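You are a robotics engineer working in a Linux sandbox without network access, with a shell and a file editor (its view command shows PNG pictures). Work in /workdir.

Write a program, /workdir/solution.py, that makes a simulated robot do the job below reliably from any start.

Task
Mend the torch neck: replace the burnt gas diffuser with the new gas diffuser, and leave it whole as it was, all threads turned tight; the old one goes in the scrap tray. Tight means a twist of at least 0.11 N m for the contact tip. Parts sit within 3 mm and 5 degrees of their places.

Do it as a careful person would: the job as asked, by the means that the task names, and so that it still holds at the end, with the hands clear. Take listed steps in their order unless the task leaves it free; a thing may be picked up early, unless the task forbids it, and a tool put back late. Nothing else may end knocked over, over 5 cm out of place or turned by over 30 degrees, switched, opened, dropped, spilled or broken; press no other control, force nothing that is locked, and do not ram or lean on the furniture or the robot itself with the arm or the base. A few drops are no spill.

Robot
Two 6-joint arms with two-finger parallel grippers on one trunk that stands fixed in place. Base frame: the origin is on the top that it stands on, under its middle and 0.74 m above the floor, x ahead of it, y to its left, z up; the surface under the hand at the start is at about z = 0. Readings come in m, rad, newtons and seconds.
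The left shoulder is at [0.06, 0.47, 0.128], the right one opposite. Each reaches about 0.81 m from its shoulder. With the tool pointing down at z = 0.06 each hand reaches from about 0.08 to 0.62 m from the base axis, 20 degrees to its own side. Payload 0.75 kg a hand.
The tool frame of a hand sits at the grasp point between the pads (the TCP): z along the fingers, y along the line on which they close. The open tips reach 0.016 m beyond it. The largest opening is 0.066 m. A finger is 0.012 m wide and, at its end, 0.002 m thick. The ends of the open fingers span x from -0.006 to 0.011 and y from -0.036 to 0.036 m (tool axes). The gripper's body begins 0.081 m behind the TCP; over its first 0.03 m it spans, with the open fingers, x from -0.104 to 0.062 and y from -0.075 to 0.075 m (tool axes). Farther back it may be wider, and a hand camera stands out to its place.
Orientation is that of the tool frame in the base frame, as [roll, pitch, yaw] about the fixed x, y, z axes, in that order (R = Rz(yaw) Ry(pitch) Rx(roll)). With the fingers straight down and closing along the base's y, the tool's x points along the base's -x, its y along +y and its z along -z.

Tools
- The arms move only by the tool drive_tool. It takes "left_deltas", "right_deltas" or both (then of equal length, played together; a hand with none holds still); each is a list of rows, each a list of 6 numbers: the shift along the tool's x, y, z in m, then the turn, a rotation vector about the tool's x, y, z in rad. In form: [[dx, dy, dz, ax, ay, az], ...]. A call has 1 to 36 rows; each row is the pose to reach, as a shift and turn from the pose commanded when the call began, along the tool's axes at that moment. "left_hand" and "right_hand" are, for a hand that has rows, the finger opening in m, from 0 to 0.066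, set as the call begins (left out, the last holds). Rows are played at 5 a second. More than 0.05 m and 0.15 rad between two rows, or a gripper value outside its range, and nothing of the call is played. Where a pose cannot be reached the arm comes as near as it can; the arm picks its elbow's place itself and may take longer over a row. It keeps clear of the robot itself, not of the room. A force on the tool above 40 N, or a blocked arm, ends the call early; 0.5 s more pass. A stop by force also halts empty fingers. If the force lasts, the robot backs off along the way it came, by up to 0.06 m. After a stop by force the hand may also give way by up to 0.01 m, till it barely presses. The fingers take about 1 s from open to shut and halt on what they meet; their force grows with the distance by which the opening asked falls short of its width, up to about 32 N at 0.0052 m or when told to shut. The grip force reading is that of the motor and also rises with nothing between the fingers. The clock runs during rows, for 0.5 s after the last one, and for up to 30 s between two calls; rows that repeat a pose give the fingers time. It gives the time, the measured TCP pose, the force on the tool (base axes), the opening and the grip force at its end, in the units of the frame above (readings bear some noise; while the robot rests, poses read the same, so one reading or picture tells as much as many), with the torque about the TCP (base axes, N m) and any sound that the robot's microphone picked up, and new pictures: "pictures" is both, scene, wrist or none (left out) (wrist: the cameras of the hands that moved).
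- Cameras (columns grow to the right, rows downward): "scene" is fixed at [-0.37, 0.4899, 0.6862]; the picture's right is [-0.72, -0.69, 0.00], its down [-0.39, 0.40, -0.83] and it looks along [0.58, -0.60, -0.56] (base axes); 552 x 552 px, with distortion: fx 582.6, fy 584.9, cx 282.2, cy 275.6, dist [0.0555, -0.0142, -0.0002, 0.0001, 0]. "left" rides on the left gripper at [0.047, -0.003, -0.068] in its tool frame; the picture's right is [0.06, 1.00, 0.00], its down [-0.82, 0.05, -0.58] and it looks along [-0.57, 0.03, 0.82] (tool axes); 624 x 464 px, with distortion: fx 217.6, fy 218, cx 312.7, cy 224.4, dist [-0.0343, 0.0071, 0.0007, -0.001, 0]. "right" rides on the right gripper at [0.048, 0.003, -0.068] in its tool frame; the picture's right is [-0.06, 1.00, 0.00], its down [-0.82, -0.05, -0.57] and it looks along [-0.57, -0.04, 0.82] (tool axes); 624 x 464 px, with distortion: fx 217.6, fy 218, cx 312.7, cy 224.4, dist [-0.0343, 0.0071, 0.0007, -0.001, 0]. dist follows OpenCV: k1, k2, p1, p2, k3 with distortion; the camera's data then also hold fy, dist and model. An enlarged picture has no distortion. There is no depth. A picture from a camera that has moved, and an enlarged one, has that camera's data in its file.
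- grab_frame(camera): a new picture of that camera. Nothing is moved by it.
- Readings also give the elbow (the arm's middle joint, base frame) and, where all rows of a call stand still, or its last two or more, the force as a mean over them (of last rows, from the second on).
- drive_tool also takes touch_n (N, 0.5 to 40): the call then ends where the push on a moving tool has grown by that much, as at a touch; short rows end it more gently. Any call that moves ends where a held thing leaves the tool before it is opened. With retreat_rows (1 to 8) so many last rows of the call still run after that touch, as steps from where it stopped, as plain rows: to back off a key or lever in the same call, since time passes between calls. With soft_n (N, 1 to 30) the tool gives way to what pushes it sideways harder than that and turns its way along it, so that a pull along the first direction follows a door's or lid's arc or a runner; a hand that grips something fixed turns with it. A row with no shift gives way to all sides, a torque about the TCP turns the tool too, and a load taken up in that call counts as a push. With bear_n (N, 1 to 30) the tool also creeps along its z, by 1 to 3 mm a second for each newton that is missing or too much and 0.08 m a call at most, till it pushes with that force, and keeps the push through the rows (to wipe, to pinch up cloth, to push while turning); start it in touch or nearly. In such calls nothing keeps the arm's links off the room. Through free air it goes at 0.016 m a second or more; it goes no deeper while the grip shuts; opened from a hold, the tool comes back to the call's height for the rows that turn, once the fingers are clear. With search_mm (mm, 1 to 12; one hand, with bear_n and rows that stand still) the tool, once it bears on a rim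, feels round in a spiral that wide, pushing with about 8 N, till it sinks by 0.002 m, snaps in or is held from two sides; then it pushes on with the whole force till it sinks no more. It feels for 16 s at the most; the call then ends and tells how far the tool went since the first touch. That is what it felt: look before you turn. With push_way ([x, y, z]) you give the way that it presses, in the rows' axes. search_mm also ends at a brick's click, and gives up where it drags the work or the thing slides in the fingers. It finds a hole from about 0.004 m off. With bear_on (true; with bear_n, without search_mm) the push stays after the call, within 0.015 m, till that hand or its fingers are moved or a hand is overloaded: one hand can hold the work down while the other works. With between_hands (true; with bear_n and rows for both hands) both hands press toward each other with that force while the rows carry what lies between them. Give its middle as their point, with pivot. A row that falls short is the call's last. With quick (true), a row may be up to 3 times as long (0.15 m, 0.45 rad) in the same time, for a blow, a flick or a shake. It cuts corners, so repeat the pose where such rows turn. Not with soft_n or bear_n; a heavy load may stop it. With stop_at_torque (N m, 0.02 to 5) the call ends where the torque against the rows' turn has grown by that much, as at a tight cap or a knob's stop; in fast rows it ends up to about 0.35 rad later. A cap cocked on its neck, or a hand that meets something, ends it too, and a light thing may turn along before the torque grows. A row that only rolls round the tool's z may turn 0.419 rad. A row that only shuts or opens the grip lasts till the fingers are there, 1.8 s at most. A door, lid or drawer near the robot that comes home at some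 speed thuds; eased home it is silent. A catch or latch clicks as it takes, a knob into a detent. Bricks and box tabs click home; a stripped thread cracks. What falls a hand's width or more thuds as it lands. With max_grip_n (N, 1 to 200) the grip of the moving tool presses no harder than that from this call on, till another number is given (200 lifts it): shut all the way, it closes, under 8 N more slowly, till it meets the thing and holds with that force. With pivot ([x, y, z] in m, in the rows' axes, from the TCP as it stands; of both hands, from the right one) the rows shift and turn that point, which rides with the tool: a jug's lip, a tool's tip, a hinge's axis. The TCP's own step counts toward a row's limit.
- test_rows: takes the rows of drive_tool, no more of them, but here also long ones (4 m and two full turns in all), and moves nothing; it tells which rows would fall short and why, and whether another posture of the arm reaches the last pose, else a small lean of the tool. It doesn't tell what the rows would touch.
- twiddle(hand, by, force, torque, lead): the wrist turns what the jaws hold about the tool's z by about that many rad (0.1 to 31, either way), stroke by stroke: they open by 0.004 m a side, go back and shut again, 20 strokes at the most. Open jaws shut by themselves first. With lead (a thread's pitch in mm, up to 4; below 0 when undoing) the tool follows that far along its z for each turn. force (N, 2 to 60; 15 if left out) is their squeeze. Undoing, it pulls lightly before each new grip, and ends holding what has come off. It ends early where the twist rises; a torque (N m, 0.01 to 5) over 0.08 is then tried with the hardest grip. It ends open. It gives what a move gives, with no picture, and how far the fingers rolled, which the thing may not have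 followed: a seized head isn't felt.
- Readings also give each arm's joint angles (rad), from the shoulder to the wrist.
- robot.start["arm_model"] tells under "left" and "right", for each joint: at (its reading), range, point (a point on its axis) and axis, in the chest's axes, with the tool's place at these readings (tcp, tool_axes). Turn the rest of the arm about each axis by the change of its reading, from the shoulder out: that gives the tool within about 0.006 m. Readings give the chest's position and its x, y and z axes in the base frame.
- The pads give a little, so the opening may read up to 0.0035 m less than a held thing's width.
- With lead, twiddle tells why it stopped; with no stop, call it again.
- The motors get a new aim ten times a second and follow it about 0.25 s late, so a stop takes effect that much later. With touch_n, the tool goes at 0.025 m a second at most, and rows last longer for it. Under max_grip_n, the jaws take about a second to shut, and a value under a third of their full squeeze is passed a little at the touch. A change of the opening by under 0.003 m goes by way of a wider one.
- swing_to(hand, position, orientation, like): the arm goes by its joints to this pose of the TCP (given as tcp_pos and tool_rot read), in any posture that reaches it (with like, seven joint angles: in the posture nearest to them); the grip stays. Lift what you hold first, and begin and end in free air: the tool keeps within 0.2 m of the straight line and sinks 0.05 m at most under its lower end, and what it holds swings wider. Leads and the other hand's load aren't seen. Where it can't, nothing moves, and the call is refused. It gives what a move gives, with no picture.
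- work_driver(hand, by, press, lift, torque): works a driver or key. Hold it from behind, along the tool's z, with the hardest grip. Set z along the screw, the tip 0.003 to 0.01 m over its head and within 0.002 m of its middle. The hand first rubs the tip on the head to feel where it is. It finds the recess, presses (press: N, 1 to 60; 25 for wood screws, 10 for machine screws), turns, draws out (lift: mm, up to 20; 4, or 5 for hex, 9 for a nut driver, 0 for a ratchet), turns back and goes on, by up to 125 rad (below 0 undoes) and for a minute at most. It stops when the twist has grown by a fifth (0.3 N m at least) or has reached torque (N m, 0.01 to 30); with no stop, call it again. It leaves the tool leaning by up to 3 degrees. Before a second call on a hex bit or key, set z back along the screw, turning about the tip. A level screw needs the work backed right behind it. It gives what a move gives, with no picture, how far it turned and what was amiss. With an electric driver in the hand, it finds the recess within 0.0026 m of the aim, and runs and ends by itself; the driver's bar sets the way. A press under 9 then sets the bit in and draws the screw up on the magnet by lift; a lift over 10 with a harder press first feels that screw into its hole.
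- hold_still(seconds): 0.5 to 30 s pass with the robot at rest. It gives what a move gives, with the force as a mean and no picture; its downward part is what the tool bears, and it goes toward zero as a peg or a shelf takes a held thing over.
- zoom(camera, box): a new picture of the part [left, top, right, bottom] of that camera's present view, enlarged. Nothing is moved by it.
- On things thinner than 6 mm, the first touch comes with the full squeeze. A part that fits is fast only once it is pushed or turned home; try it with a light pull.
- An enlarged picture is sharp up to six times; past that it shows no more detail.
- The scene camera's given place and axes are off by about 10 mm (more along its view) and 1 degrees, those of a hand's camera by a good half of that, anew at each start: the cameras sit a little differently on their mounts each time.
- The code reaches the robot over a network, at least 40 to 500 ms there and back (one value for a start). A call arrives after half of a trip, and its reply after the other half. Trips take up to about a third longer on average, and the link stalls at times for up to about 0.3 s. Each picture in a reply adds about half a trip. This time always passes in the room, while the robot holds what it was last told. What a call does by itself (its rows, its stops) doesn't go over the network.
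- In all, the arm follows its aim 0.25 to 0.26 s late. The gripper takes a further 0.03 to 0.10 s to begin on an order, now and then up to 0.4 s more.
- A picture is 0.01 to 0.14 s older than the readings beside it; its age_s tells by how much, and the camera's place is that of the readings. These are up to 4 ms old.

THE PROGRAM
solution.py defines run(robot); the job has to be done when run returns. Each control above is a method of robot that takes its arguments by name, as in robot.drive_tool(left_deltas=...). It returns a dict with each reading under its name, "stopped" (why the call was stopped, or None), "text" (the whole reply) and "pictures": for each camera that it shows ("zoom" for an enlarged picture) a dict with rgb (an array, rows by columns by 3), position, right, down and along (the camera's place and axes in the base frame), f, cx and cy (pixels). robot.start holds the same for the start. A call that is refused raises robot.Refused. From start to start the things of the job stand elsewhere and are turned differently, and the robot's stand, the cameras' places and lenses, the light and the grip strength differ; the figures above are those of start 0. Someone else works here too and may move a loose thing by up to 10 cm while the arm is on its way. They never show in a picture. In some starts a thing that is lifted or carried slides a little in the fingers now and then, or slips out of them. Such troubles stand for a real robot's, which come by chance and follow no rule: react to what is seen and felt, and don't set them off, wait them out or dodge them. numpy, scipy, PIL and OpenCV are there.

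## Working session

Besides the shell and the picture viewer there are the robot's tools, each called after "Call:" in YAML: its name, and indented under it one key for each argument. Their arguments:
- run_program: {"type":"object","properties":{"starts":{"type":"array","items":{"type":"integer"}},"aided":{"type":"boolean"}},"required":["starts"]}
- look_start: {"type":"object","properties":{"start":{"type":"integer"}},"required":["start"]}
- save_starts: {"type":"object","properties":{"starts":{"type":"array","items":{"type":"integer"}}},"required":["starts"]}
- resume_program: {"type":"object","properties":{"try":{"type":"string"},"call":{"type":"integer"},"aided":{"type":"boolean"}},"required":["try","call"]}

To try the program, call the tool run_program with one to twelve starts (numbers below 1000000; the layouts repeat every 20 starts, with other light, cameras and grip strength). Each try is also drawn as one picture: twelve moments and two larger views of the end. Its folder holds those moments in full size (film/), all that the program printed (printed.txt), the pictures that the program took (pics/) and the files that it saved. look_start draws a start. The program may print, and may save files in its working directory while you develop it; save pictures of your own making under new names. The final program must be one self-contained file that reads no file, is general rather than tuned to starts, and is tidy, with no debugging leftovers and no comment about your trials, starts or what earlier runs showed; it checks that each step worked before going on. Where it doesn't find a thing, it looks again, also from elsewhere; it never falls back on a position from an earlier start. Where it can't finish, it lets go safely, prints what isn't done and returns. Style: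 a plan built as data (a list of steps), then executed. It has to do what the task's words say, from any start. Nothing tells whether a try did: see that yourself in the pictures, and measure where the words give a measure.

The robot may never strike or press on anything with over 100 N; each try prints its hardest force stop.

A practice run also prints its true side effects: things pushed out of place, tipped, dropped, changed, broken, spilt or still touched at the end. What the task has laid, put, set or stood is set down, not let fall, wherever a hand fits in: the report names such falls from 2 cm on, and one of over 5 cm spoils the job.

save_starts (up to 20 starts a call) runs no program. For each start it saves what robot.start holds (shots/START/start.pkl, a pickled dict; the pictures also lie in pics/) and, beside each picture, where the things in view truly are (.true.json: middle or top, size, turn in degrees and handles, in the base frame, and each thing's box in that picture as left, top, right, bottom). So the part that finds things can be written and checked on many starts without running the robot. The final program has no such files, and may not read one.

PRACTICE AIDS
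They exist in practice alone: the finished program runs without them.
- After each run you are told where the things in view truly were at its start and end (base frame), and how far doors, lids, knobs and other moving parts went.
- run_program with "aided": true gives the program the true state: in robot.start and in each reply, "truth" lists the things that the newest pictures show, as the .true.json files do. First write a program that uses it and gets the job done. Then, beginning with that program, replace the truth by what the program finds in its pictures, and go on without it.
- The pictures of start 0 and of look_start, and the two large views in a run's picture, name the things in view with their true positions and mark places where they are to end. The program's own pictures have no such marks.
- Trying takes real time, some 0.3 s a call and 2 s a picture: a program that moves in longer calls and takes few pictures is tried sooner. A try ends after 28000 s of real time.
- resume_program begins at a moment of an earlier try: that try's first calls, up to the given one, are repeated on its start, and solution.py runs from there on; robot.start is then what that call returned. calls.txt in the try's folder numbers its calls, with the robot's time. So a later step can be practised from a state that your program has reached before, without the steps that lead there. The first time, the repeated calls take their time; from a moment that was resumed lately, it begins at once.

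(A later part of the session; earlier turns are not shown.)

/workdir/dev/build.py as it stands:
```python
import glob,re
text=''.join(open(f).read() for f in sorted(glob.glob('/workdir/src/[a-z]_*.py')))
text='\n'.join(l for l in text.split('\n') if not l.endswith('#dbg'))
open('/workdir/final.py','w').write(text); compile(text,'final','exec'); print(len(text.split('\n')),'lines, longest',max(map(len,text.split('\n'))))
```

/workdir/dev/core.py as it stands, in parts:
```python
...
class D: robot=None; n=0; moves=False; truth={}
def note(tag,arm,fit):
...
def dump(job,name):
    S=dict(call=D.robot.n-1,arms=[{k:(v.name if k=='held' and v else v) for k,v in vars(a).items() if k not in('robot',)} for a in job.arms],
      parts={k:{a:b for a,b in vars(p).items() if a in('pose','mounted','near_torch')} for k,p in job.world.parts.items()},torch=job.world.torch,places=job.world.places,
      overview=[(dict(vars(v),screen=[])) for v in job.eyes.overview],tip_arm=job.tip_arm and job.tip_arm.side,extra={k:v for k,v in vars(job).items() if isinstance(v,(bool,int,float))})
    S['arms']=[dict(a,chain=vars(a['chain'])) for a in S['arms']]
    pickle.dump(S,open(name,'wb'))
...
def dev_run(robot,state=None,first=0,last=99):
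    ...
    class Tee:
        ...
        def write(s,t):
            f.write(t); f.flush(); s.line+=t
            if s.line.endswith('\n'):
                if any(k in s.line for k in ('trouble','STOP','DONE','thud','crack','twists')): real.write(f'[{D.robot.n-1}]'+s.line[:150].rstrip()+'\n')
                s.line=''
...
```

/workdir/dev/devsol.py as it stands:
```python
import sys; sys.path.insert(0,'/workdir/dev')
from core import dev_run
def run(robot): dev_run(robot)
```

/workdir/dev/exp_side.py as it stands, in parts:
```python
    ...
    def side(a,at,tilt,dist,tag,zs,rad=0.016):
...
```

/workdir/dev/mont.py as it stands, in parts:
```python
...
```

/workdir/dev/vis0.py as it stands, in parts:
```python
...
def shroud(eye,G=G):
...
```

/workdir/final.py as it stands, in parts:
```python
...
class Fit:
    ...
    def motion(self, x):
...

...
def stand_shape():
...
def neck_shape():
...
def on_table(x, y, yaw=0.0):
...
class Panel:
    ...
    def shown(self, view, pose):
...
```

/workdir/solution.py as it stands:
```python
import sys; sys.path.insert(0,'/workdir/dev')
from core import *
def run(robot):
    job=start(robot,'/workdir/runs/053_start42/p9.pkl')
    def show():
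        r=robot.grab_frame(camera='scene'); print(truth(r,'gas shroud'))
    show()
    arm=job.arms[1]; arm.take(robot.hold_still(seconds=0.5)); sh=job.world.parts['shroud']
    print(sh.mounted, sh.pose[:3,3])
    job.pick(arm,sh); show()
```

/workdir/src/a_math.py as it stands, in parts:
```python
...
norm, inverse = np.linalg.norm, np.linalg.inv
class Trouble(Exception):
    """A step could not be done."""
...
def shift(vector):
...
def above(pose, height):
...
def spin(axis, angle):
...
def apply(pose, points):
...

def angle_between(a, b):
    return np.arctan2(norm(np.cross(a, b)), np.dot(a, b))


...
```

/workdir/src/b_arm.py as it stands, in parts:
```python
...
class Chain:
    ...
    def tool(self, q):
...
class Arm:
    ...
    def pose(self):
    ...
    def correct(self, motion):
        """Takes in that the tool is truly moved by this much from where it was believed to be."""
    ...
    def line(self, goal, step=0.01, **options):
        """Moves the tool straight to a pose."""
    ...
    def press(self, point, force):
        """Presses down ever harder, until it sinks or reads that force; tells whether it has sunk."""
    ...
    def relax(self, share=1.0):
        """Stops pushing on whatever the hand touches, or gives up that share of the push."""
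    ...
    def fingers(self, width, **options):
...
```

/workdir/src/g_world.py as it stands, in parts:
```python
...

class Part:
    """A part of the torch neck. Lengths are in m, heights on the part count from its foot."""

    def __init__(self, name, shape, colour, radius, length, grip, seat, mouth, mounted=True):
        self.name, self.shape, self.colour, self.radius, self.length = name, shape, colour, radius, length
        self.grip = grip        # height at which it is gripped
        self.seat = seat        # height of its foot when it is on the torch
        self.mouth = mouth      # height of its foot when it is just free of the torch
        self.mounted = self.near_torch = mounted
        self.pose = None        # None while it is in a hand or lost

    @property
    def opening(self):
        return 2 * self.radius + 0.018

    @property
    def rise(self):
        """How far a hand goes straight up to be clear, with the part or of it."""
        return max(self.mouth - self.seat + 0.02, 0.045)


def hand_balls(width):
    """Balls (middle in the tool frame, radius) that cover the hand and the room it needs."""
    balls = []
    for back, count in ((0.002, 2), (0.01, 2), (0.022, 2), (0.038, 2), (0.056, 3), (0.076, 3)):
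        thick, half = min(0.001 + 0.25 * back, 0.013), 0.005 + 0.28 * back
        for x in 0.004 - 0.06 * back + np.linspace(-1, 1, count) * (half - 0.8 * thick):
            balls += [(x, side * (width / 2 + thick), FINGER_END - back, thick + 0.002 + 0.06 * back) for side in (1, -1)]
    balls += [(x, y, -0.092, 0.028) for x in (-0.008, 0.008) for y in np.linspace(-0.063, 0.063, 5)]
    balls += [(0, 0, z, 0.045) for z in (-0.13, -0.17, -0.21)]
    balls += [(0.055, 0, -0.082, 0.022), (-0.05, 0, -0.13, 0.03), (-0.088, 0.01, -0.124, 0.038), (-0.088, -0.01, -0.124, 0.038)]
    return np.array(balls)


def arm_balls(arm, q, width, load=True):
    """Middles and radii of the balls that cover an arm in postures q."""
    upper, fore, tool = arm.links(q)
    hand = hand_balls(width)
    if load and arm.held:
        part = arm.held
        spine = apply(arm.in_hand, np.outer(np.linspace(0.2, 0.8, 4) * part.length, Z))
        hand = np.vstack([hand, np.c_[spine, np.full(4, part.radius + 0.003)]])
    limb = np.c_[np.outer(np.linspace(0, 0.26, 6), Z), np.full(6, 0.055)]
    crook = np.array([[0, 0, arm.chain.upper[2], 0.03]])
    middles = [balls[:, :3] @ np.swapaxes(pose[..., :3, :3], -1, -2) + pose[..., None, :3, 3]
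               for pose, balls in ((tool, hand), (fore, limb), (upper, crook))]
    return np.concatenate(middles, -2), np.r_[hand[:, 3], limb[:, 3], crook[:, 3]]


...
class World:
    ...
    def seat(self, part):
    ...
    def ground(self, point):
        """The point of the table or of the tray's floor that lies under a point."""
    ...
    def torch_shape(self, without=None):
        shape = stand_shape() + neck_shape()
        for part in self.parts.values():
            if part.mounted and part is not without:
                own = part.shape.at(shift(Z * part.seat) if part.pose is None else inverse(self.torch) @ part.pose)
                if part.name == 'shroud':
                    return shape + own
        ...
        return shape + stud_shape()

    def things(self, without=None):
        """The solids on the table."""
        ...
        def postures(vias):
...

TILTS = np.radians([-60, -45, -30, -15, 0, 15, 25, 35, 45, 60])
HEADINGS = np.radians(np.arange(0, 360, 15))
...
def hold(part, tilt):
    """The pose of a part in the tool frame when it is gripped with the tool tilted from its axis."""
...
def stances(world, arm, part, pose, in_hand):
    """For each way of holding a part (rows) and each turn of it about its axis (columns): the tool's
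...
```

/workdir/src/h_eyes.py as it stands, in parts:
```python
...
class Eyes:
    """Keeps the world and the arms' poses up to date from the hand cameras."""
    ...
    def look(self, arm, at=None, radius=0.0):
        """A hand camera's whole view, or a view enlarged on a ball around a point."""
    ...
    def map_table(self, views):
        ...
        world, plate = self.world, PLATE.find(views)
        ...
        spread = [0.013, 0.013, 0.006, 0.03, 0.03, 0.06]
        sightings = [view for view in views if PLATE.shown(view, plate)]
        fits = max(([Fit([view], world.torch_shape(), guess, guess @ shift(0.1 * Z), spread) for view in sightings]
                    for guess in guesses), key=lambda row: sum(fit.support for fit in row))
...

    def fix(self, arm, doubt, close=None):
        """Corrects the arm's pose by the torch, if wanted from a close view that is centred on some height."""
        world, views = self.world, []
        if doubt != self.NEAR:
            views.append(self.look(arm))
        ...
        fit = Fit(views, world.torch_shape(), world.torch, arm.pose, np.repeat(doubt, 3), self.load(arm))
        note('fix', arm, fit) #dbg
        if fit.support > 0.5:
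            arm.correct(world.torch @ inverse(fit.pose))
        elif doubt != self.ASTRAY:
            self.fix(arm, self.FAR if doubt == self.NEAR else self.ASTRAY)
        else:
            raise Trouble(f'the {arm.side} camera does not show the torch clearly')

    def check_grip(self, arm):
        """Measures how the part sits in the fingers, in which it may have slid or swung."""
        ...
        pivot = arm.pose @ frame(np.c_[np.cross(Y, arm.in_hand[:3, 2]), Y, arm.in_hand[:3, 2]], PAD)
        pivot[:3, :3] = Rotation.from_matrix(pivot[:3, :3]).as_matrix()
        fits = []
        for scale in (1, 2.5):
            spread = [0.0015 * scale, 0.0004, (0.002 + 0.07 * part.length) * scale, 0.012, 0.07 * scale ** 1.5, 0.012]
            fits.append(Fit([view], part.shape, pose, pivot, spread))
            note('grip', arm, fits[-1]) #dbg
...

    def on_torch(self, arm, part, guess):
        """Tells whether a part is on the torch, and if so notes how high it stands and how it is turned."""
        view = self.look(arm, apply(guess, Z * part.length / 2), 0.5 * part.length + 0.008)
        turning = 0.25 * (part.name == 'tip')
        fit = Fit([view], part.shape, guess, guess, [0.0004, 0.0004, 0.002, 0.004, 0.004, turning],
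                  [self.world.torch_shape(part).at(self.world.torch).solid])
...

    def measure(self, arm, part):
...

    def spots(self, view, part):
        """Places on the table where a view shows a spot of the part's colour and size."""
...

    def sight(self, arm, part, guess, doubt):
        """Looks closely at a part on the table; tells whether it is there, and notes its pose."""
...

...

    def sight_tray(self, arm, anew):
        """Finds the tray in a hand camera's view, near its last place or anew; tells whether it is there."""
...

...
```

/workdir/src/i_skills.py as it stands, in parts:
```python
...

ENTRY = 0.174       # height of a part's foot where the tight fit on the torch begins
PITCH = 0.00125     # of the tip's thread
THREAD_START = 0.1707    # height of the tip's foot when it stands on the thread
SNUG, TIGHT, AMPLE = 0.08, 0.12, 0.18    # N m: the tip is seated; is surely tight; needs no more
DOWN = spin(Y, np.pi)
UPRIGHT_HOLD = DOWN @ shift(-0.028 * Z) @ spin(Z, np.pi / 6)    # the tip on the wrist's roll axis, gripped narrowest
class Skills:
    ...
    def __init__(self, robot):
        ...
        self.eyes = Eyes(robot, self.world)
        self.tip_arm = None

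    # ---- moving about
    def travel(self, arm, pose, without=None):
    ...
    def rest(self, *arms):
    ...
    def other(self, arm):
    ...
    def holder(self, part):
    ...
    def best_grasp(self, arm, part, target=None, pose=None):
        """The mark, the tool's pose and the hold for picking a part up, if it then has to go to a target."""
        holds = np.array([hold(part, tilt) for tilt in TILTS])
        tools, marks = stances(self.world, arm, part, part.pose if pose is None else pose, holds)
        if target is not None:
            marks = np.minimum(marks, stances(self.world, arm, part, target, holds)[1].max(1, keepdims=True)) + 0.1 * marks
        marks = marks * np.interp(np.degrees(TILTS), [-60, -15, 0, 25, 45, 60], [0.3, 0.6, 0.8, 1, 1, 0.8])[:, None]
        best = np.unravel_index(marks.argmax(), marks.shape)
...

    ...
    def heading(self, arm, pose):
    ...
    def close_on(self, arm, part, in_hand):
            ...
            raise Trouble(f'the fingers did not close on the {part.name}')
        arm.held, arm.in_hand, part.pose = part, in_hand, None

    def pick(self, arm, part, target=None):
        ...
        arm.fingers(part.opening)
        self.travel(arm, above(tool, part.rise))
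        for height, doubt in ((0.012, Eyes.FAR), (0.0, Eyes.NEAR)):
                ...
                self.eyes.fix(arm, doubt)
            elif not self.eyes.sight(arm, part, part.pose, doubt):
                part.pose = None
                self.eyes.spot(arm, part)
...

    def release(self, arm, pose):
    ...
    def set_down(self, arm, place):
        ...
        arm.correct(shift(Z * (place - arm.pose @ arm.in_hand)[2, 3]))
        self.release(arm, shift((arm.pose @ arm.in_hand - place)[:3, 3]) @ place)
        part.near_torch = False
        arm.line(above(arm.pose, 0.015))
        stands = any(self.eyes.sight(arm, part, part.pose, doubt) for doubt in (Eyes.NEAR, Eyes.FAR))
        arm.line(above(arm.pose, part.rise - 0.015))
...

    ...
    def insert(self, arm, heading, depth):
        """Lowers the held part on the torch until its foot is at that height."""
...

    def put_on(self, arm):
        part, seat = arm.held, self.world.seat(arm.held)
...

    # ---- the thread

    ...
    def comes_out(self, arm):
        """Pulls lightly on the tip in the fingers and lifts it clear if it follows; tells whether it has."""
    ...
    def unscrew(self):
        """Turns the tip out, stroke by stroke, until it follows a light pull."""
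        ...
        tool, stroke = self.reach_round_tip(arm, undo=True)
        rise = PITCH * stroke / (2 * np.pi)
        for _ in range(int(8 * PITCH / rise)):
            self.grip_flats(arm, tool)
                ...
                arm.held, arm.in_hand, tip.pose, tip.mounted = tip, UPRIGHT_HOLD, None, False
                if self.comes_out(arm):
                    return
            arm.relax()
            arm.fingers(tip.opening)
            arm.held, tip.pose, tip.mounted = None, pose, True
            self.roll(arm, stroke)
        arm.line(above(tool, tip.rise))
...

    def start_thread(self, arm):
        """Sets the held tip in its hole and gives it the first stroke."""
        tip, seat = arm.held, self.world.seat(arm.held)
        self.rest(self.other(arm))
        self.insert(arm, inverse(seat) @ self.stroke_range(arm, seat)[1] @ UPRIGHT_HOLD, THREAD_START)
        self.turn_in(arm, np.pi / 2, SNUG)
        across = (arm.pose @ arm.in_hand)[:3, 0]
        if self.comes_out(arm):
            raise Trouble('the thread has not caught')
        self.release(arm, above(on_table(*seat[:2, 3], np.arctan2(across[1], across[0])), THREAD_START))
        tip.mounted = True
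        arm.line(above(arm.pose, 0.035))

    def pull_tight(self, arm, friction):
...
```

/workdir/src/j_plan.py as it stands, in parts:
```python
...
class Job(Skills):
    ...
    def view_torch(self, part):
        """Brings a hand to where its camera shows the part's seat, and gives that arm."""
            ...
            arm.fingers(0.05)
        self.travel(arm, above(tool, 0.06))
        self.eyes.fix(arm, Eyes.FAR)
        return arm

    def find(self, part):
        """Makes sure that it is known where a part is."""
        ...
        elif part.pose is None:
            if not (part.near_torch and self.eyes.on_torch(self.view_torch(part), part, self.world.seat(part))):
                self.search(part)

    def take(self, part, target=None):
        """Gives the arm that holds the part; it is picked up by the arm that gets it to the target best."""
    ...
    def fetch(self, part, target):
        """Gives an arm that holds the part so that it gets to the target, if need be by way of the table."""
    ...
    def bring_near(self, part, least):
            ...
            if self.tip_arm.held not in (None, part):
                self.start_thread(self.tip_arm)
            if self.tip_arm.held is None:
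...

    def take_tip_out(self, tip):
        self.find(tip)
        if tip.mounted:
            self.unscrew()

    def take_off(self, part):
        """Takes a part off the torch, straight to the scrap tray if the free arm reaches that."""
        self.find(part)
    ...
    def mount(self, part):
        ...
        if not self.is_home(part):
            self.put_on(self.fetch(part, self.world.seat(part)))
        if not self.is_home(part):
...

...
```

```bash
cd /workdir; python - <<'E'
import re
def sub(f,a,b):
    t=open(f).read(); assert t.count(a)==1,(f,a,t.count(a)); open(f,'w').write(t.replace(a,b))
t=open('src/a_math.py').read(); t=t[:t.index('\n\ndef angle_between')]; open('src/a_math.py','w').write(t)
sub('src/g_world.py','shift(Z * part.seat) if part.pose is None else inverse(self.torch) @ part.pose','inverse(self.torch) @ part.pose')
sub('src/g_world.py','''class Part:
    """A part''','''ENTRY = 0.174       # height of a part's foot where the tight fit on the torch begins


class Part:
    """A part''')
sub('src/i_skills.py','''ENTRY = 0.174       # height of a part's foot where the tight fit on the torch begins
''','')
sub('src/g_world.py','''    @property
    def opening(self):''','''    @property
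    def has_flats(self):
        return self.name == 'tip'

    @property
    def opening(self):''')
sub('src/g_world.py','''        return max(self.mouth - self.seat + 0.02, 0.045)
''','''        return max(self.mouth - self.seat + 0.02, 0.045)

    def lying(self, place, yaw):
        """Its pose when it lies on its side with its middle over a place."""
        return shift(place + Z * self.radius) @ spin(Z, yaw) @ spin(Y, np.pi / 2) @ spin(Z, np.pi / 6) @ shift(-Z * self.length / 2)
''')
sub('src/g_world.py','TILTS = np.radians([-60, -45, -30, -15, 0, 15, 25, 35, 45, 60])','TILTS = np.radians([-90, -60, -45, -30, -15, 0, 15, 25, 35, 45, 60, 75, 90])')
sub('src/i_skills.py','[-60, -15, 0, 25, 45, 60], [0.3, 0.6, 0.8, 1, 1, 0.8]','[-90, -60, -15, 0, 25, 45, 60, 90], [0.1, 0.3, 0.6, 0.8, 1, 1, 0.8, 0.2]')
# eyes
sub('src/h_eyes.py','''        sightings = [view for view in views if PLATE.shown(view, plate)]
        fits = max(([Fit([view], world.torch_shape(), guess,''','''        sightings, shroud = [view for view in views if PLATE.shown(view, plate)], world.parts['shroud']
        whole = stand_shape() + neck_shape() + shroud.shape.at(shift(Z * shroud.seat))
        fits = max(([Fit([view], whole, guess,''')
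sub('src/h_eyes.py','''    def fix(self, arm, doubt, close=None):
        """Corrects the arm's pose by the torch, if wanted from a close view that is centred on some height."""
        world, views = self.world, []
''','''    def fit_torch(self, arm, doubt, close=None):
        """Fits the torch to what a hand's camera shows, if wanted in a close view that is centred on some height."""
        world, views = self.world, []
''')
sub('src/h_eyes.py','''        note('fix', arm, fit) #dbg
        if fit.support > 0.5:
            arm.correct(world.torch @ inverse(fit.pose))
''','''        note('fix', arm, fit) #dbg
        return fit

    def fix(self, arm, doubt, close=None):
        """Corrects the arm's pose by the torch."""
        fit = self.fit_torch(arm, doubt, close)
        if fit.support > 0.5:
            arm.correct(self.world.torch @ inverse(fit.pose))
''')
sub('src/h_eyes.py','''        pivot[:3, :3] = Rotation.from_matrix(pivot[:3, :3]).as_matrix()
        fits = []
        for scale in (1, 2.5):
            spread = [0.0015 * scale, 0.0004, (0.002 + 0.07 * part.length) * scale, 0.012, 0.07 * scale ** 1.5, 0.012]
''','''        pivot[:3, :3] = Rotation.from_matrix(pivot[:3, :3]).as_matrix()
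        fits = []
        for scale, turning in ((1, 0.012), (2.5, 0.3 if part.has_flats else 0.012)):
            spread = [0.0015 * scale, 0.0004, (0.002 + 0.07 * part.length) * scale, 0.012, 0.07 * scale ** 1.5, turning]
''')
sub('src/h_eyes.py','''        turning = 0.25 * (part.name == 'tip')
        fit = Fit([view], part.shape, guess, guess, [0.0004, 0.0004, 0.002, 0.004, 0.004, turning],''','''        fit = Fit([view], part.shape, guess, guess, [0.0004, 0.0004, 0.002, 0.004, 0.004, 0.25 * part.has_flats],''')
sub('src/h_eyes.py','''    def spots(self, view, part):''','''    def seek_on_torch(self, arm, part):
        """Tells whether a lost part has dropped on the torch, down to its seat or on to a rim."""
        options = []
        for height in (part.seat, ENTRY, None):
            part.pose, part.mounted = (above(self.world.torch, height), True) if height else (None, False)
            options.append((self.fit_torch(arm, self.FAR), height))
        fit, height = max(options, key=lambda option: option[0].support)
        if fit.support < 0.5:
            return False
        arm.correct(self.world.torch @ inverse(fit.pose))
        return any(self.on_torch(arm, part, above(self.world.torch, foot)) for foot in (height or part.seat, ENTRY))

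    def spots(self, view, part):''')
t=open('src/h_eyes.py').read()
a=t.index('    def sight(self'); b=t.index('    def sight_tray')
t=t[:a]+'''    def sight(self, arm, part, guesses, doubt):
        """Looks closely for a part that stands or lies on the table; tells whether it is there, and notes its pose."""
        middles = [apply(guess, Z * part.length / 2) for guess in guesses]
        view = self.look(arm, middles[0], 0.5 * part.length + 0.008 + 2.5 * doubt[0])
        fits = [Fit([view], part.shape, guess, shift(middle), np.repeat(doubt, 3) * [1, 1, 1, 1, 1, 8 * (guess[2, 2] < 0.5)],
                    self.world.things(part)[1:2]) for guess, middle in zip(guesses, middles)]
        fit = max(fits, key=lambda fit: fit.support * (fit.count >= 45))
        note('sight ' + part.name, arm, fit) #dbg
        if fit.support < 0.55 or fit.count < 45:
            return False
        part.pose = fit.motion(fit.x * [1, 1, 0, 0, 0, 1]) @ fit.guess
        if norm((part.pose - view.pose)[:3, 3]) < 0.2:
            arm.correct(part.pose @ inverse(fit.pose))
        return True

    def spot(self, arm, part, view=None):
        """Looks for a part in all that a hand's camera shows; once it has been handled it may lie on its side."""
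        yaws = np.arange(8 * part.handled) * np.pi / 4
        places = map(self.world.ground, self.spots(view or self.look(arm), part))
        return any(self.sight(arm, part, [shift(place)] + [part.lying(place, yaw) for yaw in yaws], self.FAR) for place in places)

'''+t[b:]
open('src/h_eyes.py','w').write(t)
sub('src/g_world.py','''        self.mounted = self.near_torch = mounted
''','''        self.mounted = self.near_torch = mounted
        self.handled = False
''')
sub('src/i_skills.py','self.eyes.sight(arm, part, part.pose, doubt):\n                part.pose = None','self.eyes.sight(arm, part, [part.pose], doubt):\n                part.pose = None')
sub('src/i_skills.py','self.eyes.sight(arm, part, part.pose, doubt) for','self.eyes.sight(arm, part, [part.pose], doubt) for')
E
tail -20 src/a_math.py
```

```text
def spin(axis, angle):
    return frame(turn(np.multiply.outer(angle, axis)))


def apply(pose, points):
    return np.asarray(points, float) @ pose[:3, :3].T + pose[:3, 3]


def as_row(pose):
    return np.r_[pose[:3, 3], turn_vector(pose[:3, :3])]


def from_row(row):
    return frame(turn(row[3:]), row[:3])


def unit(vector):
    return vector / (norm(vector, axis=-1, keepdims=True) + 1e-12)
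```

```bash
cd /workdir; python - <<'E'
def sub(f,a,b):
    t=open(f).read(); assert t.count(a)==1,(f,a,t.count(a)); open(f,'w').write(t.replace(a,b))
sub('src/g_world.py','''        self.mounted = self.near_torch = mounted
        self.handled = False
''','''        self.mounted = self.near_torch = self.handled = mounted
''')
sub('src/g_world.py','[-90, -60, -45, -30, -15, 0, 15, 25, 35, 45, 60, 75, 90]','[-90, -60, -45, -30, -15, 0, 15, 25, 35, 45, 52, 60, 75, 90]')
sub('src/i_skills.py','''        holds = np.array([hold(part, tilt) for tilt in TILTS])
        tools, marks = stances(self.world, arm, part, part.pose if pose is None else pose, holds)
''','''        holds, pose = np.array([hold(part, tilt) for tilt in TILTS]), part.pose if pose is None else pose
        tools, marks = stances(self.world, arm, part, pose, holds)
        if target is None and lies(pose):
            target = shift(self.world.ground(pose[:3, 3]))
''')
sub('src/g_world.py','''def hand_balls(width):''','''def lies(pose):
    """Whether a part is on its side, or is held crosswise."""
    return abs(pose[2, 2]) < 0.5


def hand_balls(width):''')
sub('src/h_eyes.py','8 * (guess[2, 2] < 0.5)]','8 * lies(guess)]')
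sub('src/i_skills.py','arm.held, arm.in_hand, part.pose = part, in_hand, None','arm.held, arm.in_hand, part.pose, part.handled = part, in_hand, None, True')
sub('src/i_skills.py','''        part = arm.held
        arm.relax()
        arm.fingers(part.opening)
        arm.held, part.pose = None, pose
''','''        part = arm.held
        arm.fingers(part.opening)
        arm.held, part.pose = None, pose
''')
sub('src/i_skills.py','''        self.release(arm, shift((arm.pose @ arm.in_hand - place)[:3, 3]) @ place)
''','''        place = shift((arm.pose @ arm.in_hand - place)[:3, 3]) @ place
        arm.relax()
        self.release(arm, place)
''')
t=open('src/i_skills.py').read()
a=t.index('    def put_on(self'); b=t.index('    # ---- the thread')
t=t[:a]+'''    def leave_on_torch(self, arm, height):
        part, across = arm.held, (arm.pose @ arm.in_hand)[:3, 0]
        self.release(arm, above(on_table(*self.world.torch[:2, 3], np.arctan2(across[1], across[0])), height))
        part.mounted = True
        arm.line(above(arm.pose, part.rise))

    def put_on(self, arm, depth):
        """Puts the held part on the torch. The shroud is pressed into its catch, which a light pull undoes."""
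        part, catch = arm.held, arm.held.name == 'shroud'
        arm.sounds = ''
        self.insert(arm, self.heading(arm, self.world.seat(part)), depth)
        for force in (14, 18):
            if catch and 'snap' not in arm.sounds:
                arm.press(arm.in_hand[:3, 3], force)
        arm.relax(0.5 if catch else 1)
        self.leave_on_torch(arm, depth)
        self.eyes.fix(arm, Eyes.NEAR)
        self.eyes.measure(arm, part)
        if arm.sounds.rfind('pop') > arm.sounds.rfind('snap'):
            part.pose = above(part.pose, 0.003)

'''+t[b:]
open('src/i_skills.py','w').write(t)
sub('src/i_skills.py','''        across = (arm.pose @ arm.in_hand)[:3, 0]
        if self.comes_out(arm):
            raise Trouble('the thread has not caught')
        self.release(arm, above(on_table(*seat[:2, 3], np.arctan2(across[1], across[0])), THREAD_START))
        tip.mounted = True
        arm.line(above(arm.pose, 0.035))
''','''        if self.comes_out(arm):
            raise Trouble('the thread has not caught')
        arm.relax()
        self.leave_on_torch(arm, THREAD_START)
        self.threaded = True
''')
sub('src/i_skills.py','''        tip, seat = arm.held, self.world.seat(arm.held)
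        self.rest(self.other(arm))
        self.insert''','''        seat = self.world.seat(arm.held)
        self.rest(self.other(arm))
        self.insert''')
sub('src/i_skills.py','''        self.tip_arm = None
''','''        self.tip_arm, self.threaded = None, True
''')
sub('src/i_skills.py','''        rise = PITCH * stroke / (2 * np.pi)
''','''        rise, self.threaded = PITCH * stroke / (2 * np.pi), False
''')
sub('src/j_plan.py','''        self.travel(arm, above(tool, 0.06))
        self.eyes.fix(arm, Eyes.FAR)
''','''        self.travel(arm, above(tool, part.rise + 0.02))
''')
sub('src/j_plan.py','self.eyes.on_torch(self.view_torch(part), part, self.world.seat(part))','self.eyes.seek_on_torch(self.view_torch(part), part)')
sub('src/j_plan.py','self.put_on(self.fetch(part, self.world.seat(part)))','self.put_on(self.fetch(part, self.world.seat(part)), part.seat)')
sub('src/j_plan.py','''        self.find(tip)
        if self.holder(tip):
            self.start_thread(self.holder(tip))
        if not tip.mounted:
            raise Trouble('the tip lies on the table')
''','''        """A tip that has been dropped is first stood in its hole, so that it can be gripped from above."""
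        self.find(tip)
        if lies(self.holder(tip).in_hand if self.holder(tip) else tip.pose):
            self.put_on(self.fetch(tip, self.world.seat(tip)), THREAD_START)
        if tip.mounted and not self.threaded:
            self.unscrew()
        if not tip.mounted:
            self.start_thread(self.holder(tip) or self.take(tip))
''')
E
sed -n '/def view_torch/,/def take/p' src/j_plan.py
```

```text
    def view_torch(self, part):
        """Brings a hand to where its camera shows the part's seat, and gives that arm."""
        self.rest(*self.arms)
        seat = self.world.seat(part)
        (_, tool, _), arm = max(((self.best_grasp(arm, part, pose=seat), arm) for arm in self.free_arms() or self.arms),
                                key=lambda option: option[0][0])
        if arm.held is None:
            arm.fingers(0.05)
        self.travel(arm, above(tool, part.rise + 0.02))
        return arm

    def find(self, part):
        """Makes sure that it is known where a part is."""
        if self.holder(part):
            self.check_hold(self.holder(part))
        elif part.pose is None:
            if not (part.near_torch and self.eyes.seek_on_torch(self.view_torch(part), part)):
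                self.search(part)

    def take(self, part, target=None):
```

```bash
cd /workdir; python - <<'E'
def sub(f,a,b):
    t=open(f).read(); assert t.count(a)==1,(f,a,t.count(a)); open(f,'w').write(t.replace(a,b))
sub('src/j_plan.py','above(tool, part.rise + 0.02))','above(tool, part.rise))')
sub('src/j_plan.py','''        if lies(self.holder(tip).in_hand if self.holder(tip) else tip.pose):
''','''        if not tip.mounted and (self.tip_arm.held is not tip or lies(self.tip_arm.in_hand)):
''')
sub('src/j_plan.py','self.start_thread(self.holder(tip) or self.take(tip))','self.start_thread(self.tip_arm)')
sub('dev/core.py',"if a in('pose','mounted','near_torch')","if a in('pose','mounted','near_torch','handled')")
sub('dev/core.py',"'thud','crack','twists'","'thud','crack','twists','pop','snap','DROP'")
E
python dev/build.py; cp dev/devsol.py solution.py
```

```text
1744 lines, longest 135
```

Call:
run_program:
  starts: [37,42,48]

```text
start 37: the program ran to its end; ended at 722 s after 397 calls; force stops 0; side effects: none; picture: runs/055_start37/film.png
truly, at the start (base frame, m): gas diffuser middle [0.163, -0.088, 0.012], turned -88.0 degrees; contact tip middle [0.24, 0.04, 0.187], turned -90.0 degrees; gas shroud middle [0.24, 0.04, 0.171], turned -90.0 degrees; scrap tray top [0.107, 0.151, 0.004], turned -123.0 degrees; leaflet middle [0.48, 0.093, 0.133], turned -106.0 degrees; scrap tray middle [0.107, 0.151, 0.015], turned -123.0 degrees; clipboard middle [0.52, -0.4, 0.009], turned -86.0 degrees; tip block middle [0.244, -0.206, 0.01], turned -98.0 degrees
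truly, at the end (base frame, m): gas diffuser middle [0.24, 0.041, 0.162], turned -107.0 degrees; contact tip middle [0.24, 0.04, 0.187], turned 131.0 degrees; gas shroud middle [0.24, 0.04, 0.171], turned -134.0 degrees; burnt gas diffuser middle [0.111, 0.154, 0.016], turned -47.0 degrees; scrap tray top [0.107, 0.151, 0.004], turned -123.0 degrees; tip block middle [0.244, -0.206, 0.01], turned -98.0 degrees; clipboard middle [0.52, -0.4, 0.009], turned -86.0 degrees; scrap tray middle [0.107, 0.151, 0.015], turned -123.0 degrees; leaflet middle [0.48, 0.093, 0.133], turned -106.0 degrees
[33]   heard pop
[337]   twists 0.19 7 32.4
[386]   heard snap
[397]DONE 398 cpu 23

start 42: the program ran to its end; ended at 762 s after 422 calls; force stops 0; side effects: none; picture: runs/055_start42/film.png
truly, at the start (base frame, m): gas diffuser middle [0.118, -0.215, 0.012], turned 131.0 degrees; contact tip middle [0.29, -0.01, 0.187], turned -90.0 degrees; gas shroud middle [0.29, -0.01, 0.171], turned -90.0 degrees; scrap tray top [0.254, 0.243, 0.004], turned -106.0 degrees; scrap tray middle [0.254, 0.243, 0.015], turned -106.0 degrees; tip block middle [0.358, -0.241, 0.01], turned -83.0 degrees; leaflet middle [0.544, -0.068, 0.133], turned -88.0 degrees
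truly, at the end (base frame, m): gas diffuser middle [0.29, -0.01, 0.162], turned 140.0 degrees; contact tip middle [0.29, -0.01, 0.187], turned 131.0 degrees; gas shroud middle [0.29, -0.01, 0.171], turned -120.0 degrees; burnt gas diffuser middle [0.259, 0.244, 0.016], turned -46.0 degrees; scrap tray top [0.255, 0.243, 0.004], turned -106.0 degrees; scrap tray middle [0.255, 0.243, 0.015], turned -106.0 degrees; tip block middle [0.358, -0.241, 0.01], turned -83.0 degrees; clipboard middle [0.57, -0.45, 0.009], turned -86.0 degrees
[34]   heard pop
[358]   twists 0.2 8 33.0
[412]   heard snap
[422]DONE 423 cpu 24

start 48: the program ran to its end; ended at 979 s after 520 calls; force stops 0; side effects: none; picture: runs/055_start48/film.png
truly, at the start (base frame, m): gas diffuser middle [0.12, -0.065, 0.012], turned -33.0 degrees; contact tip middle [0.14, -0.01, 0.187], turned -90.0 degrees; gas shroud middle [0.14, -0.01, 0.171], turned -90.0 degrees; scrap tray top [0.08, 0.194, 0.004], turned -86.0 degrees; leaflet middle [0.379, 0.101, 0.133], turned -90.0 degrees; clipboard middle [0.42, -0.45, 0.009], turned -86.0 degrees; scrap tray middle [0.08, 0.194, 0.015], turned -86.0 degrees
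truly, at the end (base frame, m): gas diffuser middle [0.139, -0.01, 0.162], turned -34.0 degrees; contact tip middle [0.14, -0.01, 0.187], turned 126.0 degrees; gas shroud middle [0.14, -0.01, 0.171], turned -93.0 degrees; burnt gas diffuser middle [0.077, 0.194, 0.016], turned 169.0 degrees; scrap tray top [0.08, 0.192, 0.004], turned -85.0 degrees; clipboard middle [0.42, -0.45, 0.009], turned -86.0 degrees; scrap tray middle [0.08, 0.192, 0.015], turned -85.0 degrees; tip block middle [0.085, -0.172, 0.01], turned -53.0 degrees; leaflet middle [0.379, 0.101, 0.133], turned -90.0 degrees
[35]   heard pop
[421]   twists 0.15 14 25.9
[460]   twists 0.18 7 26.1
[508]   heard snap
[520]DONE 521 cpu 30
```

```bash
cd /workdir; cat > dev/dropsol.py <<'E'
import sys,os,pickle; sys.path.insert(0,'/workdir/dev')
import core
from core import *
def run(robot,state=None,first=0,last=99,case=None):
    if case is None:
        cases=eval(open('/workdir/dev/cases.txt').read())
        for k in range(99):
            try: os.mkdir(f'/workdir/dev/taken/{k}'); break
            except FileExistsError: pass
        case=cases[k]
    name,nth,share,last=case; print('CASE',case)
    follow=Arm.follow; count=[0]
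    def patched(self,postures,**kw):
        if self.held and self.held.name==name and norm((self.chain.tool(postures[-1])-self.chain.tool(self.q))[:3,3])>0.02:
            count[0]+=1
            if count[0]==nth:
                follow(self,postures[:max(1,int(share*len(postures)))],**kw)
                core.print('DROP',name,(self.pose@self.in_hand)[:3,3])
                self.fingers(self.width+0.004); self.fingers(0.0); self.stopped='the held thing left the tool'; return
        follow(self,postures,**kw)
    Arm.follow=patched
    dev_run(robot,state,first,last)
E
cat > dev/cases.txt <<'E'
[('shroud',1,0.75,1),('shroud',2,0.6,9),('new diffuser',1,1,5),('new diffuser',2,0.5,5),('burnt diffuser',1,1,9),('burnt diffuser',2,0.6,9),('tip',1,1,6),('tip',2,0.4,6)]
E
rm -rf dev/taken; mkdir dev/taken; cp dev/dropsol.py solution.py
```

```text
(no output)
```

Call:
run_program:
  starts: [37,1,2,3,4,5,6,7]

```text
start 37: the program ran to its end; ended at 914 s after 440 calls; force stops 0; side effects: tn burnt was dropped, not set down; picture: runs/056_start37/film.png
truly, at the start (base frame, m): gas diffuser middle [0.163, -0.088, 0.012], turned -88.0 degrees; contact tip middle [0.24, 0.04, 0.187], turned -90.0 degrees; gas shroud middle [0.24, 0.04, 0.171], turned -90.0 degrees; scrap tray top [0.107, 0.151, 0.004], turned -123.0 degrees; leaflet middle [0.48, 0.093, 0.133], turned -106.0 degrees; scrap tray middle [0.107, 0.151, 0.015], turned -123.0 degrees; clipboard middle [0.52, -0.4, 0.009], turned -86.0 degrees; tip block middle [0.244, -0.206, 0.01], turned -98.0 degrees
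truly, at the end (base frame, m): contact tip middle [0.24, 0.04, 0.187], turned 11.0 degrees; gas shroud middle [0.24, 0.04, 0.171], turned -129.0 degrees; burnt gas diffuser middle [0.148, 0.101, 0.012], turned -141.0 degrees; scrap tray top [0.107, 0.151, 0.004], turned -123.0 degrees; tip block middle [0.244, -0.206, 0.01], turned -98.0 degrees; clipboard middle [0.52, -0.4, 0.009], turned -86.0 degrees; scrap tray middle [0.107, 0.151, 0.015], turned -123.0 degrees; leaflet middle [0.48, 0.093, 0.133], turned -106.0 degrees
CASE ('burnt diffuser', 2, 0.6, 9)
[35]   heard pop
[149]DROP burnt diffuser [0.137 0.093 0.193]
[150]   heard thud
[153]  trouble: the burnt diffuser has slipped out of the fingers
[339]   twists 0.22 7 31.1
[384]   heard snap
[400]  trouble: the burnt diffuser is not where it was
[440]  trouble: the right arm cannot get at the burnt diffuser
[440]  trouble: the right arm cannot get at the burnt diffuser
[440]  trouble: the right arm cannot get at the burnt diffuser
[440]  trouble: the right arm cannot get at the burnt diffuser
[440]  trouble: the right arm cannot get at the burnt diffuser
[440]NOT DONE see the burnt diffuser into the scrap tray

start 1: the program ran to its end; ended at 779 s after 425 calls; force stops 0; side effects: none; picture: runs/056_start1/film.png
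truly, at the start (base frame, m): gas diffuser middle [0.17, -0.079, 0.012], turned -43.0 degrees; gas shroud middle [0.24, -0.06, 0.171], turned -90.0 degrees; scrap tray top [0.164, 0.15, 0.004], turned -83.0 degrees; clipboard middle [0.52, -0.5, 0.009], turned -86.0 degrees; tip block middle [0.124, -0.232, 0.01], turned -55.0 degrees
truly, at the end (base frame, m): gas diffuser middle [0.24, -0.061, 0.162], turned -92.0 degrees; contact tip middle [0.24, -0.06, 0.187], turned 129.0 degrees; gas shroud middle [0.24, -0.06, 0.171], turned -172.0 degrees; burnt gas diffuser middle [0.161, 0.153, 0.016], turned -8.0 degrees; scrap tray top [0.164, 0.149, 0.004], turned -82.0 degrees; tip block middle [0.124, -0.232, 0.01], turned -55.0 degrees; clipboard middle [0.52, -0.5, 0.009], turned -86.0 degrees; scrap tray middle [0.164, 0.149, 0.015], turned -82.0 degrees
CASE ('shroud', 2, 0.6, 9)
[34]   heard pop
[37]DROP shroud [0.371 0.131 0.151]
[38]   heard thud
[41]  trouble: the shroud has slipped out of the fingers
[344]   twists 0.23 10 26.9
[410]   heard snap
[425]DONE 426 cpu 28

start 2: the program ran to its end; ended at 192 s after 91 calls; force stops 0; side effects: none; picture: runs/056_start2/film.png
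truly, at the start (base frame, m): gas diffuser middle [0.118, -0.215, 0.012], turned 131.0 degrees; contact tip middle [0.29, -0.01, 0.187], turned -90.0 degrees; gas shroud middle [0.29, -0.01, 0.171], turned -90.0 degrees; scrap tray top [0.254, 0.243, 0.004], turned -106.0 degrees; scrap tray middle [0.254, 0.243, 0.015], turned -106.0 degrees; tip block middle [0.357, -0.241, 0.01], turned -83.0 degrees; clipboard middle [0.57, -0.45, 0.009], turned -86.0 degrees
truly, at the end (base frame, m): gas diffuser middle [0.118, -0.215, 0.012], turned 131.0 degrees; contact tip middle [0.29, -0.01, 0.187], turned -90.0 degrees; gas shroud middle [0.238, -0.156, 0.039], turned -60.0 degrees; burnt gas diffuser middle [0.29, -0.01, 0.162], turned -90.0 degrees; tip block middle [0.357, -0.241, 0.01], turned -83.0 degrees; leaflet middle [0.544, -0.068, 0.133], turned -88.0 degrees; clipboard middle [0.57, -0.45, 0.009], turned -86.0 degrees; scrap tray middle [0.254, 0.243, 0.015], turned -106.0 degrees
CASE ('shroud', 1, 0.75, 1)
[35]   heard pop
[35]DROP shroud [ 0.294 -0.013  0.2  ]
[39]  trouble: the shroud has slipped out of the fingers
[63]   heard snap
[64]   heard pop
[91]DONE 92 cpu 8

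start 3: the program ran to its end; ended at 486 s after 220 calls; force stops 0; side effects: tn tip is still touched; picture: runs/056_start3/film.png
truly, at the start (base frame, m): gas diffuser middle [0.195, -0.118, 0.012], turned -118.0 degrees; contact tip middle [0.24, -0.06, 0.187], turned -90.0 degrees; gas shroud middle [0.24, -0.06, 0.171], turned -90.0 degrees; scrap tray top [0.234, 0.196, 0.004], turned -97.0 degrees; leaflet middle [0.427, -0.129, 0.133], turned -89.0 degrees; scrap tray middle [0.234, 0.196, 0.015], turned -97.0 degrees; tip block middle [0.061, -0.279, 0.01], turned -114.0 degrees
truly, at the end (base frame, m): gas diffuser middle [0.24, -0.06, 0.162], turned -165.0 degrees; contact tip middle [0.282, -0.43, 0.148], turned -48.0 degrees; gas shroud middle [0.389, 0.187, 0.039], turned -145.0 degrees; burnt gas diffuser middle [0.23, 0.197, 0.016], turned -23.0 degrees; scrap tray top [0.234, 0.195, 0.004], turned -97.0 degrees; leaflet middle [0.427, -0.129, 0.133], turned -89.0 degrees; tip block middle [0.061, -0.279, 0.01], turned -114.0 degrees; clipboard middle [0.52, -0.5, 0.009], turned -86.0 degrees; scrap tray middle [0.234, 0.195, 0.015], turned -97.0 degrees
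CASE ('new diffuser', 1, 1, 5)
[33]   heard pop
[165]DROP new diffuser [ 0.181 -0.123  0.044]
[169]  trouble: the new diffuser has slipped out of the fingers
[220]DONE 221 cpu 17

start 4: the program ran to its end; ended at 816 s after 404 calls; force stops 0; side effects: tn burnt was dropped, not set down; picture: runs/056_start4/film.png
truly, at the start (base frame, m): gas diffuser middle [0.167, -0.071, 0.012], turned 136.0 degrees; gas shroud middle [0.19, 0.04, 0.171], turned -90.0 degrees; scrap tray top [0.074, 0.166, 0.004], turned -130.0 degrees; clipboard middle [0.47, -0.4, 0.009], turned -86.0 degrees; scrap tray middle [0.074, 0.166, 0.015], turned -130.0 degrees; leaflet middle [0.482, -0.041, 0.133], turned -93.0 degrees
truly, at the end (base frame, m): gas diffuser middle [0.19, 0.041, 0.162], turned 180.0 degrees; contact tip middle [0.19, 0.04, 0.187], turned 129.0 degrees; gas shroud middle [0.19, 0.04, 0.171], turned -135.0 degrees; burnt gas diffuser middle [0.106, -0.1, 0.01], turned 80.0 degrees; scrap tray top [0.07, 0.169, 0.004], turned -131.0 degrees; clipboard middle [0.47, -0.4, 0.009], turned -86.0 degrees; scrap tray middle [0.07, 0.169, 0.015], turned -131.0 degrees; tip block middle [0.068, -0.116, 0.01], turned -63.0 degrees; leaflet middle [0.482, -0.041, 0.133], turned -93.0 degrees
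CASE ('burnt diffuser', 1, 1, 9)
[35]   heard pop
[134]DROP burnt diffuser [0.188 0.053 0.194]
[135]   heard thud
[138]  trouble: the burnt diffuser has slipped out of the fingers
[343]   twists 0.18 9 32.9
[391]   heard snap
[404]  trouble: the left arm cannot get at the burnt diffuser
[404]  trouble: the left arm cannot get at the burnt diffuser
[404]  trouble: the left arm cannot get at the burnt diffuser
[404]  trouble: the left arm cannot get at the burnt diffuser
[404]  trouble: the left arm cannot get at the burnt diffuser
[404]  trouble: the left arm cannot get at the burnt diffuser
[404]NOT DONE see the burnt diffuser into the scrap tray

start 5: the program ran to its end; ended at 240 s after 89 calls; force stops 0; side effects: none; picture: runs/056_start5/film.png
truly, at the start (base frame, m): gas diffuser middle [0.019, -0.242, 0.012], turned -170.0 degrees; gas shroud middle [0.09, -0.06, 0.171], turned -90.0 degrees; scrap tray top [0.052, 0.17, 0.004], turned -98.0 degrees; tip block middle [0.064, -0.341, 0.01], turned -96.0 degrees; clipboard middle [0.37, -0.5, 0.009], turned -86.0 degrees
truly, at the end (base frame, m): gas diffuser middle [0.063, -0.288, 0.01], turned 24.0 degrees; contact tip middle [0.09, -0.06, 0.187], turned -90.0 degrees; gas shroud middle [0.207, 0.294, 0.039], turned -103.0 degrees; burnt gas diffuser middle [0.09, -0.06, 0.162], turned -90.0 degrees; scrap tray top [0.052, 0.17, 0.004], turned -98.0 degrees; clipboard middle [0.37, -0.5, 0.009], turned -86.0 degrees; tip block middle [0.064, -0.349, 0.01], turned -99.0 degrees; scrap tray middle [0.052, 0.17, 0.015], turned -98.0 degrees; leaflet middle [0.326, 0.033, 0.133], turned -104.0 degrees
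CASE ('new diffuser', 2, 0.5, 5)
[33]   heard pop
[67]DROP new diffuser [ 0.134 -0.105  0.303]
[68]   heard thud
[71]  trouble: the new diffuser has slipped out of the fingers
[89]  trouble: the right arm cannot get at the new diffuser
[89]  trouble: the right arm cannot get at the new diffuser
[89]  trouble: the right arm cannot get at the new diffuser
[89]  trouble: the right arm cannot get at the new diffuser
[89]  trouble: the right arm cannot get at the new diffuser
[89]NOT DONE get the new diffuser within reach

start 6: the program ran to its end; ended at 776 s after 419 calls; force stops 0; side effects: none; picture: runs/056_start6/film.png
truly, at the start (base frame, m): gas diffuser middle [0.185, -0.097, 0.012], turned -70.0 degrees; gas shroud middle [0.19, -0.01, 0.171], turned -90.0 degrees; scrap tray top [0.089, 0.209, 0.004], turned -59.0 degrees; leaflet middle [0.417, -0.001, 0.133], turned -103.0 degrees; clipboard middle [0.47, -0.45, 0.009], turned -86.0 degrees; tip block middle [0.136, -0.289, 0.01], turned -75.0 degrees; scrap tray middle [0.089, 0.209, 0.015], turned -59.0 degrees
truly, at the end (base frame, m): gas diffuser middle [0.189, -0.01, 0.162], turned -146.0 degrees; contact tip middle [0.19, -0.01, 0.187], turned 5.0 degrees; gas shroud middle [0.246, 0.241, 0.039], turned 26.0 degrees; burnt gas diffuser middle [0.09, 0.213, 0.016], turned -165.0 degrees; scrap tray top [0.089, 0.208, 0.004], turned -59.0 degrees; leaflet middle [0.417, -0.001, 0.133], turned -103.0 degrees; scrap tray middle [0.089, 0.208, 0.015], turned -59.0 degrees; tip block middle [0.136, -0.289, 0.01], turned -75.0 degrees
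CASE ('tip', 1, 1, 6)
[35]   heard pop
[112]DROP tip [ 0.18  -0.015  0.206]
[116]  trouble: the tip has slipped out of the fingers
[395]   twists 0.16 14 33.3
[414]   twists 0.2 3 33.8
[419]DONE 420 cpu 27

start 7: the program ran to its end; ended at 558 s after 268 calls; force stops 0; side effects: none; picture: runs/056_start7/film.png
truly, at the start (base frame, m): gas diffuser middle [0.301, 0.107, 0.012], turned -116.0 degrees; gas shroud middle [0.24, 0.04, 0.171], turned -90.0 degrees; scrap tray top [0.148, 0.288, 0.004], turned -101.0 degrees; scrap tray middle [0.148, 0.288, 0.015], turned -101.0 degrees; leaflet middle [0.469, 0.087, 0.133], turned -78.0 degrees; clipboard middle [0.52, -0.4, 0.009], turned -86.0 degrees
truly, at the end (base frame, m): gas diffuser middle [0.241, 0.04, 0.162], turned -43.0 degrees; contact tip middle [0.315, 0.229, 0.007], turned 12.0 degrees; gas shroud middle [0.091, -0.169, 0.039], turned 14.0 degrees; burnt gas diffuser middle [0.151, 0.285, 0.016], turned -175.0 degrees; scrap tray top [0.148, 0.288, 0.004], turned -101.0 degrees; scrap tray middle [0.148, 0.288, 0.015], turned -101.0 degrees; clipboard middle [0.52, -0.4, 0.009], turned -86.0 degrees; tip block middle [0.222, -0.108, 0.01], turned -81.0 degrees; leaflet middle [0.469, 0.087, 0.133], turned -78.0 degrees
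CASE ('tip', 2, 0.4, 6)
[33]   heard pop
[151]DROP tip [0.321 0.2   0.217]
[152]   heard thud
[155]  trouble: the tip has slipped out of the fingers
[216]  trouble: the new diffuser is not where it was
[268]  trouble: the left arm cannot get at the tip
[268]  trouble: the left arm cannot get at the tip
[268]  trouble: the left arm cannot get at the tip
[268]  trouble: the left arm cannot get at the tip
[268]  trouble: the left arm cannot get at the tip
[268]  trouble: the left arm cannot get at the tip
[268]NOT DONE screw the contact tip in tight
```

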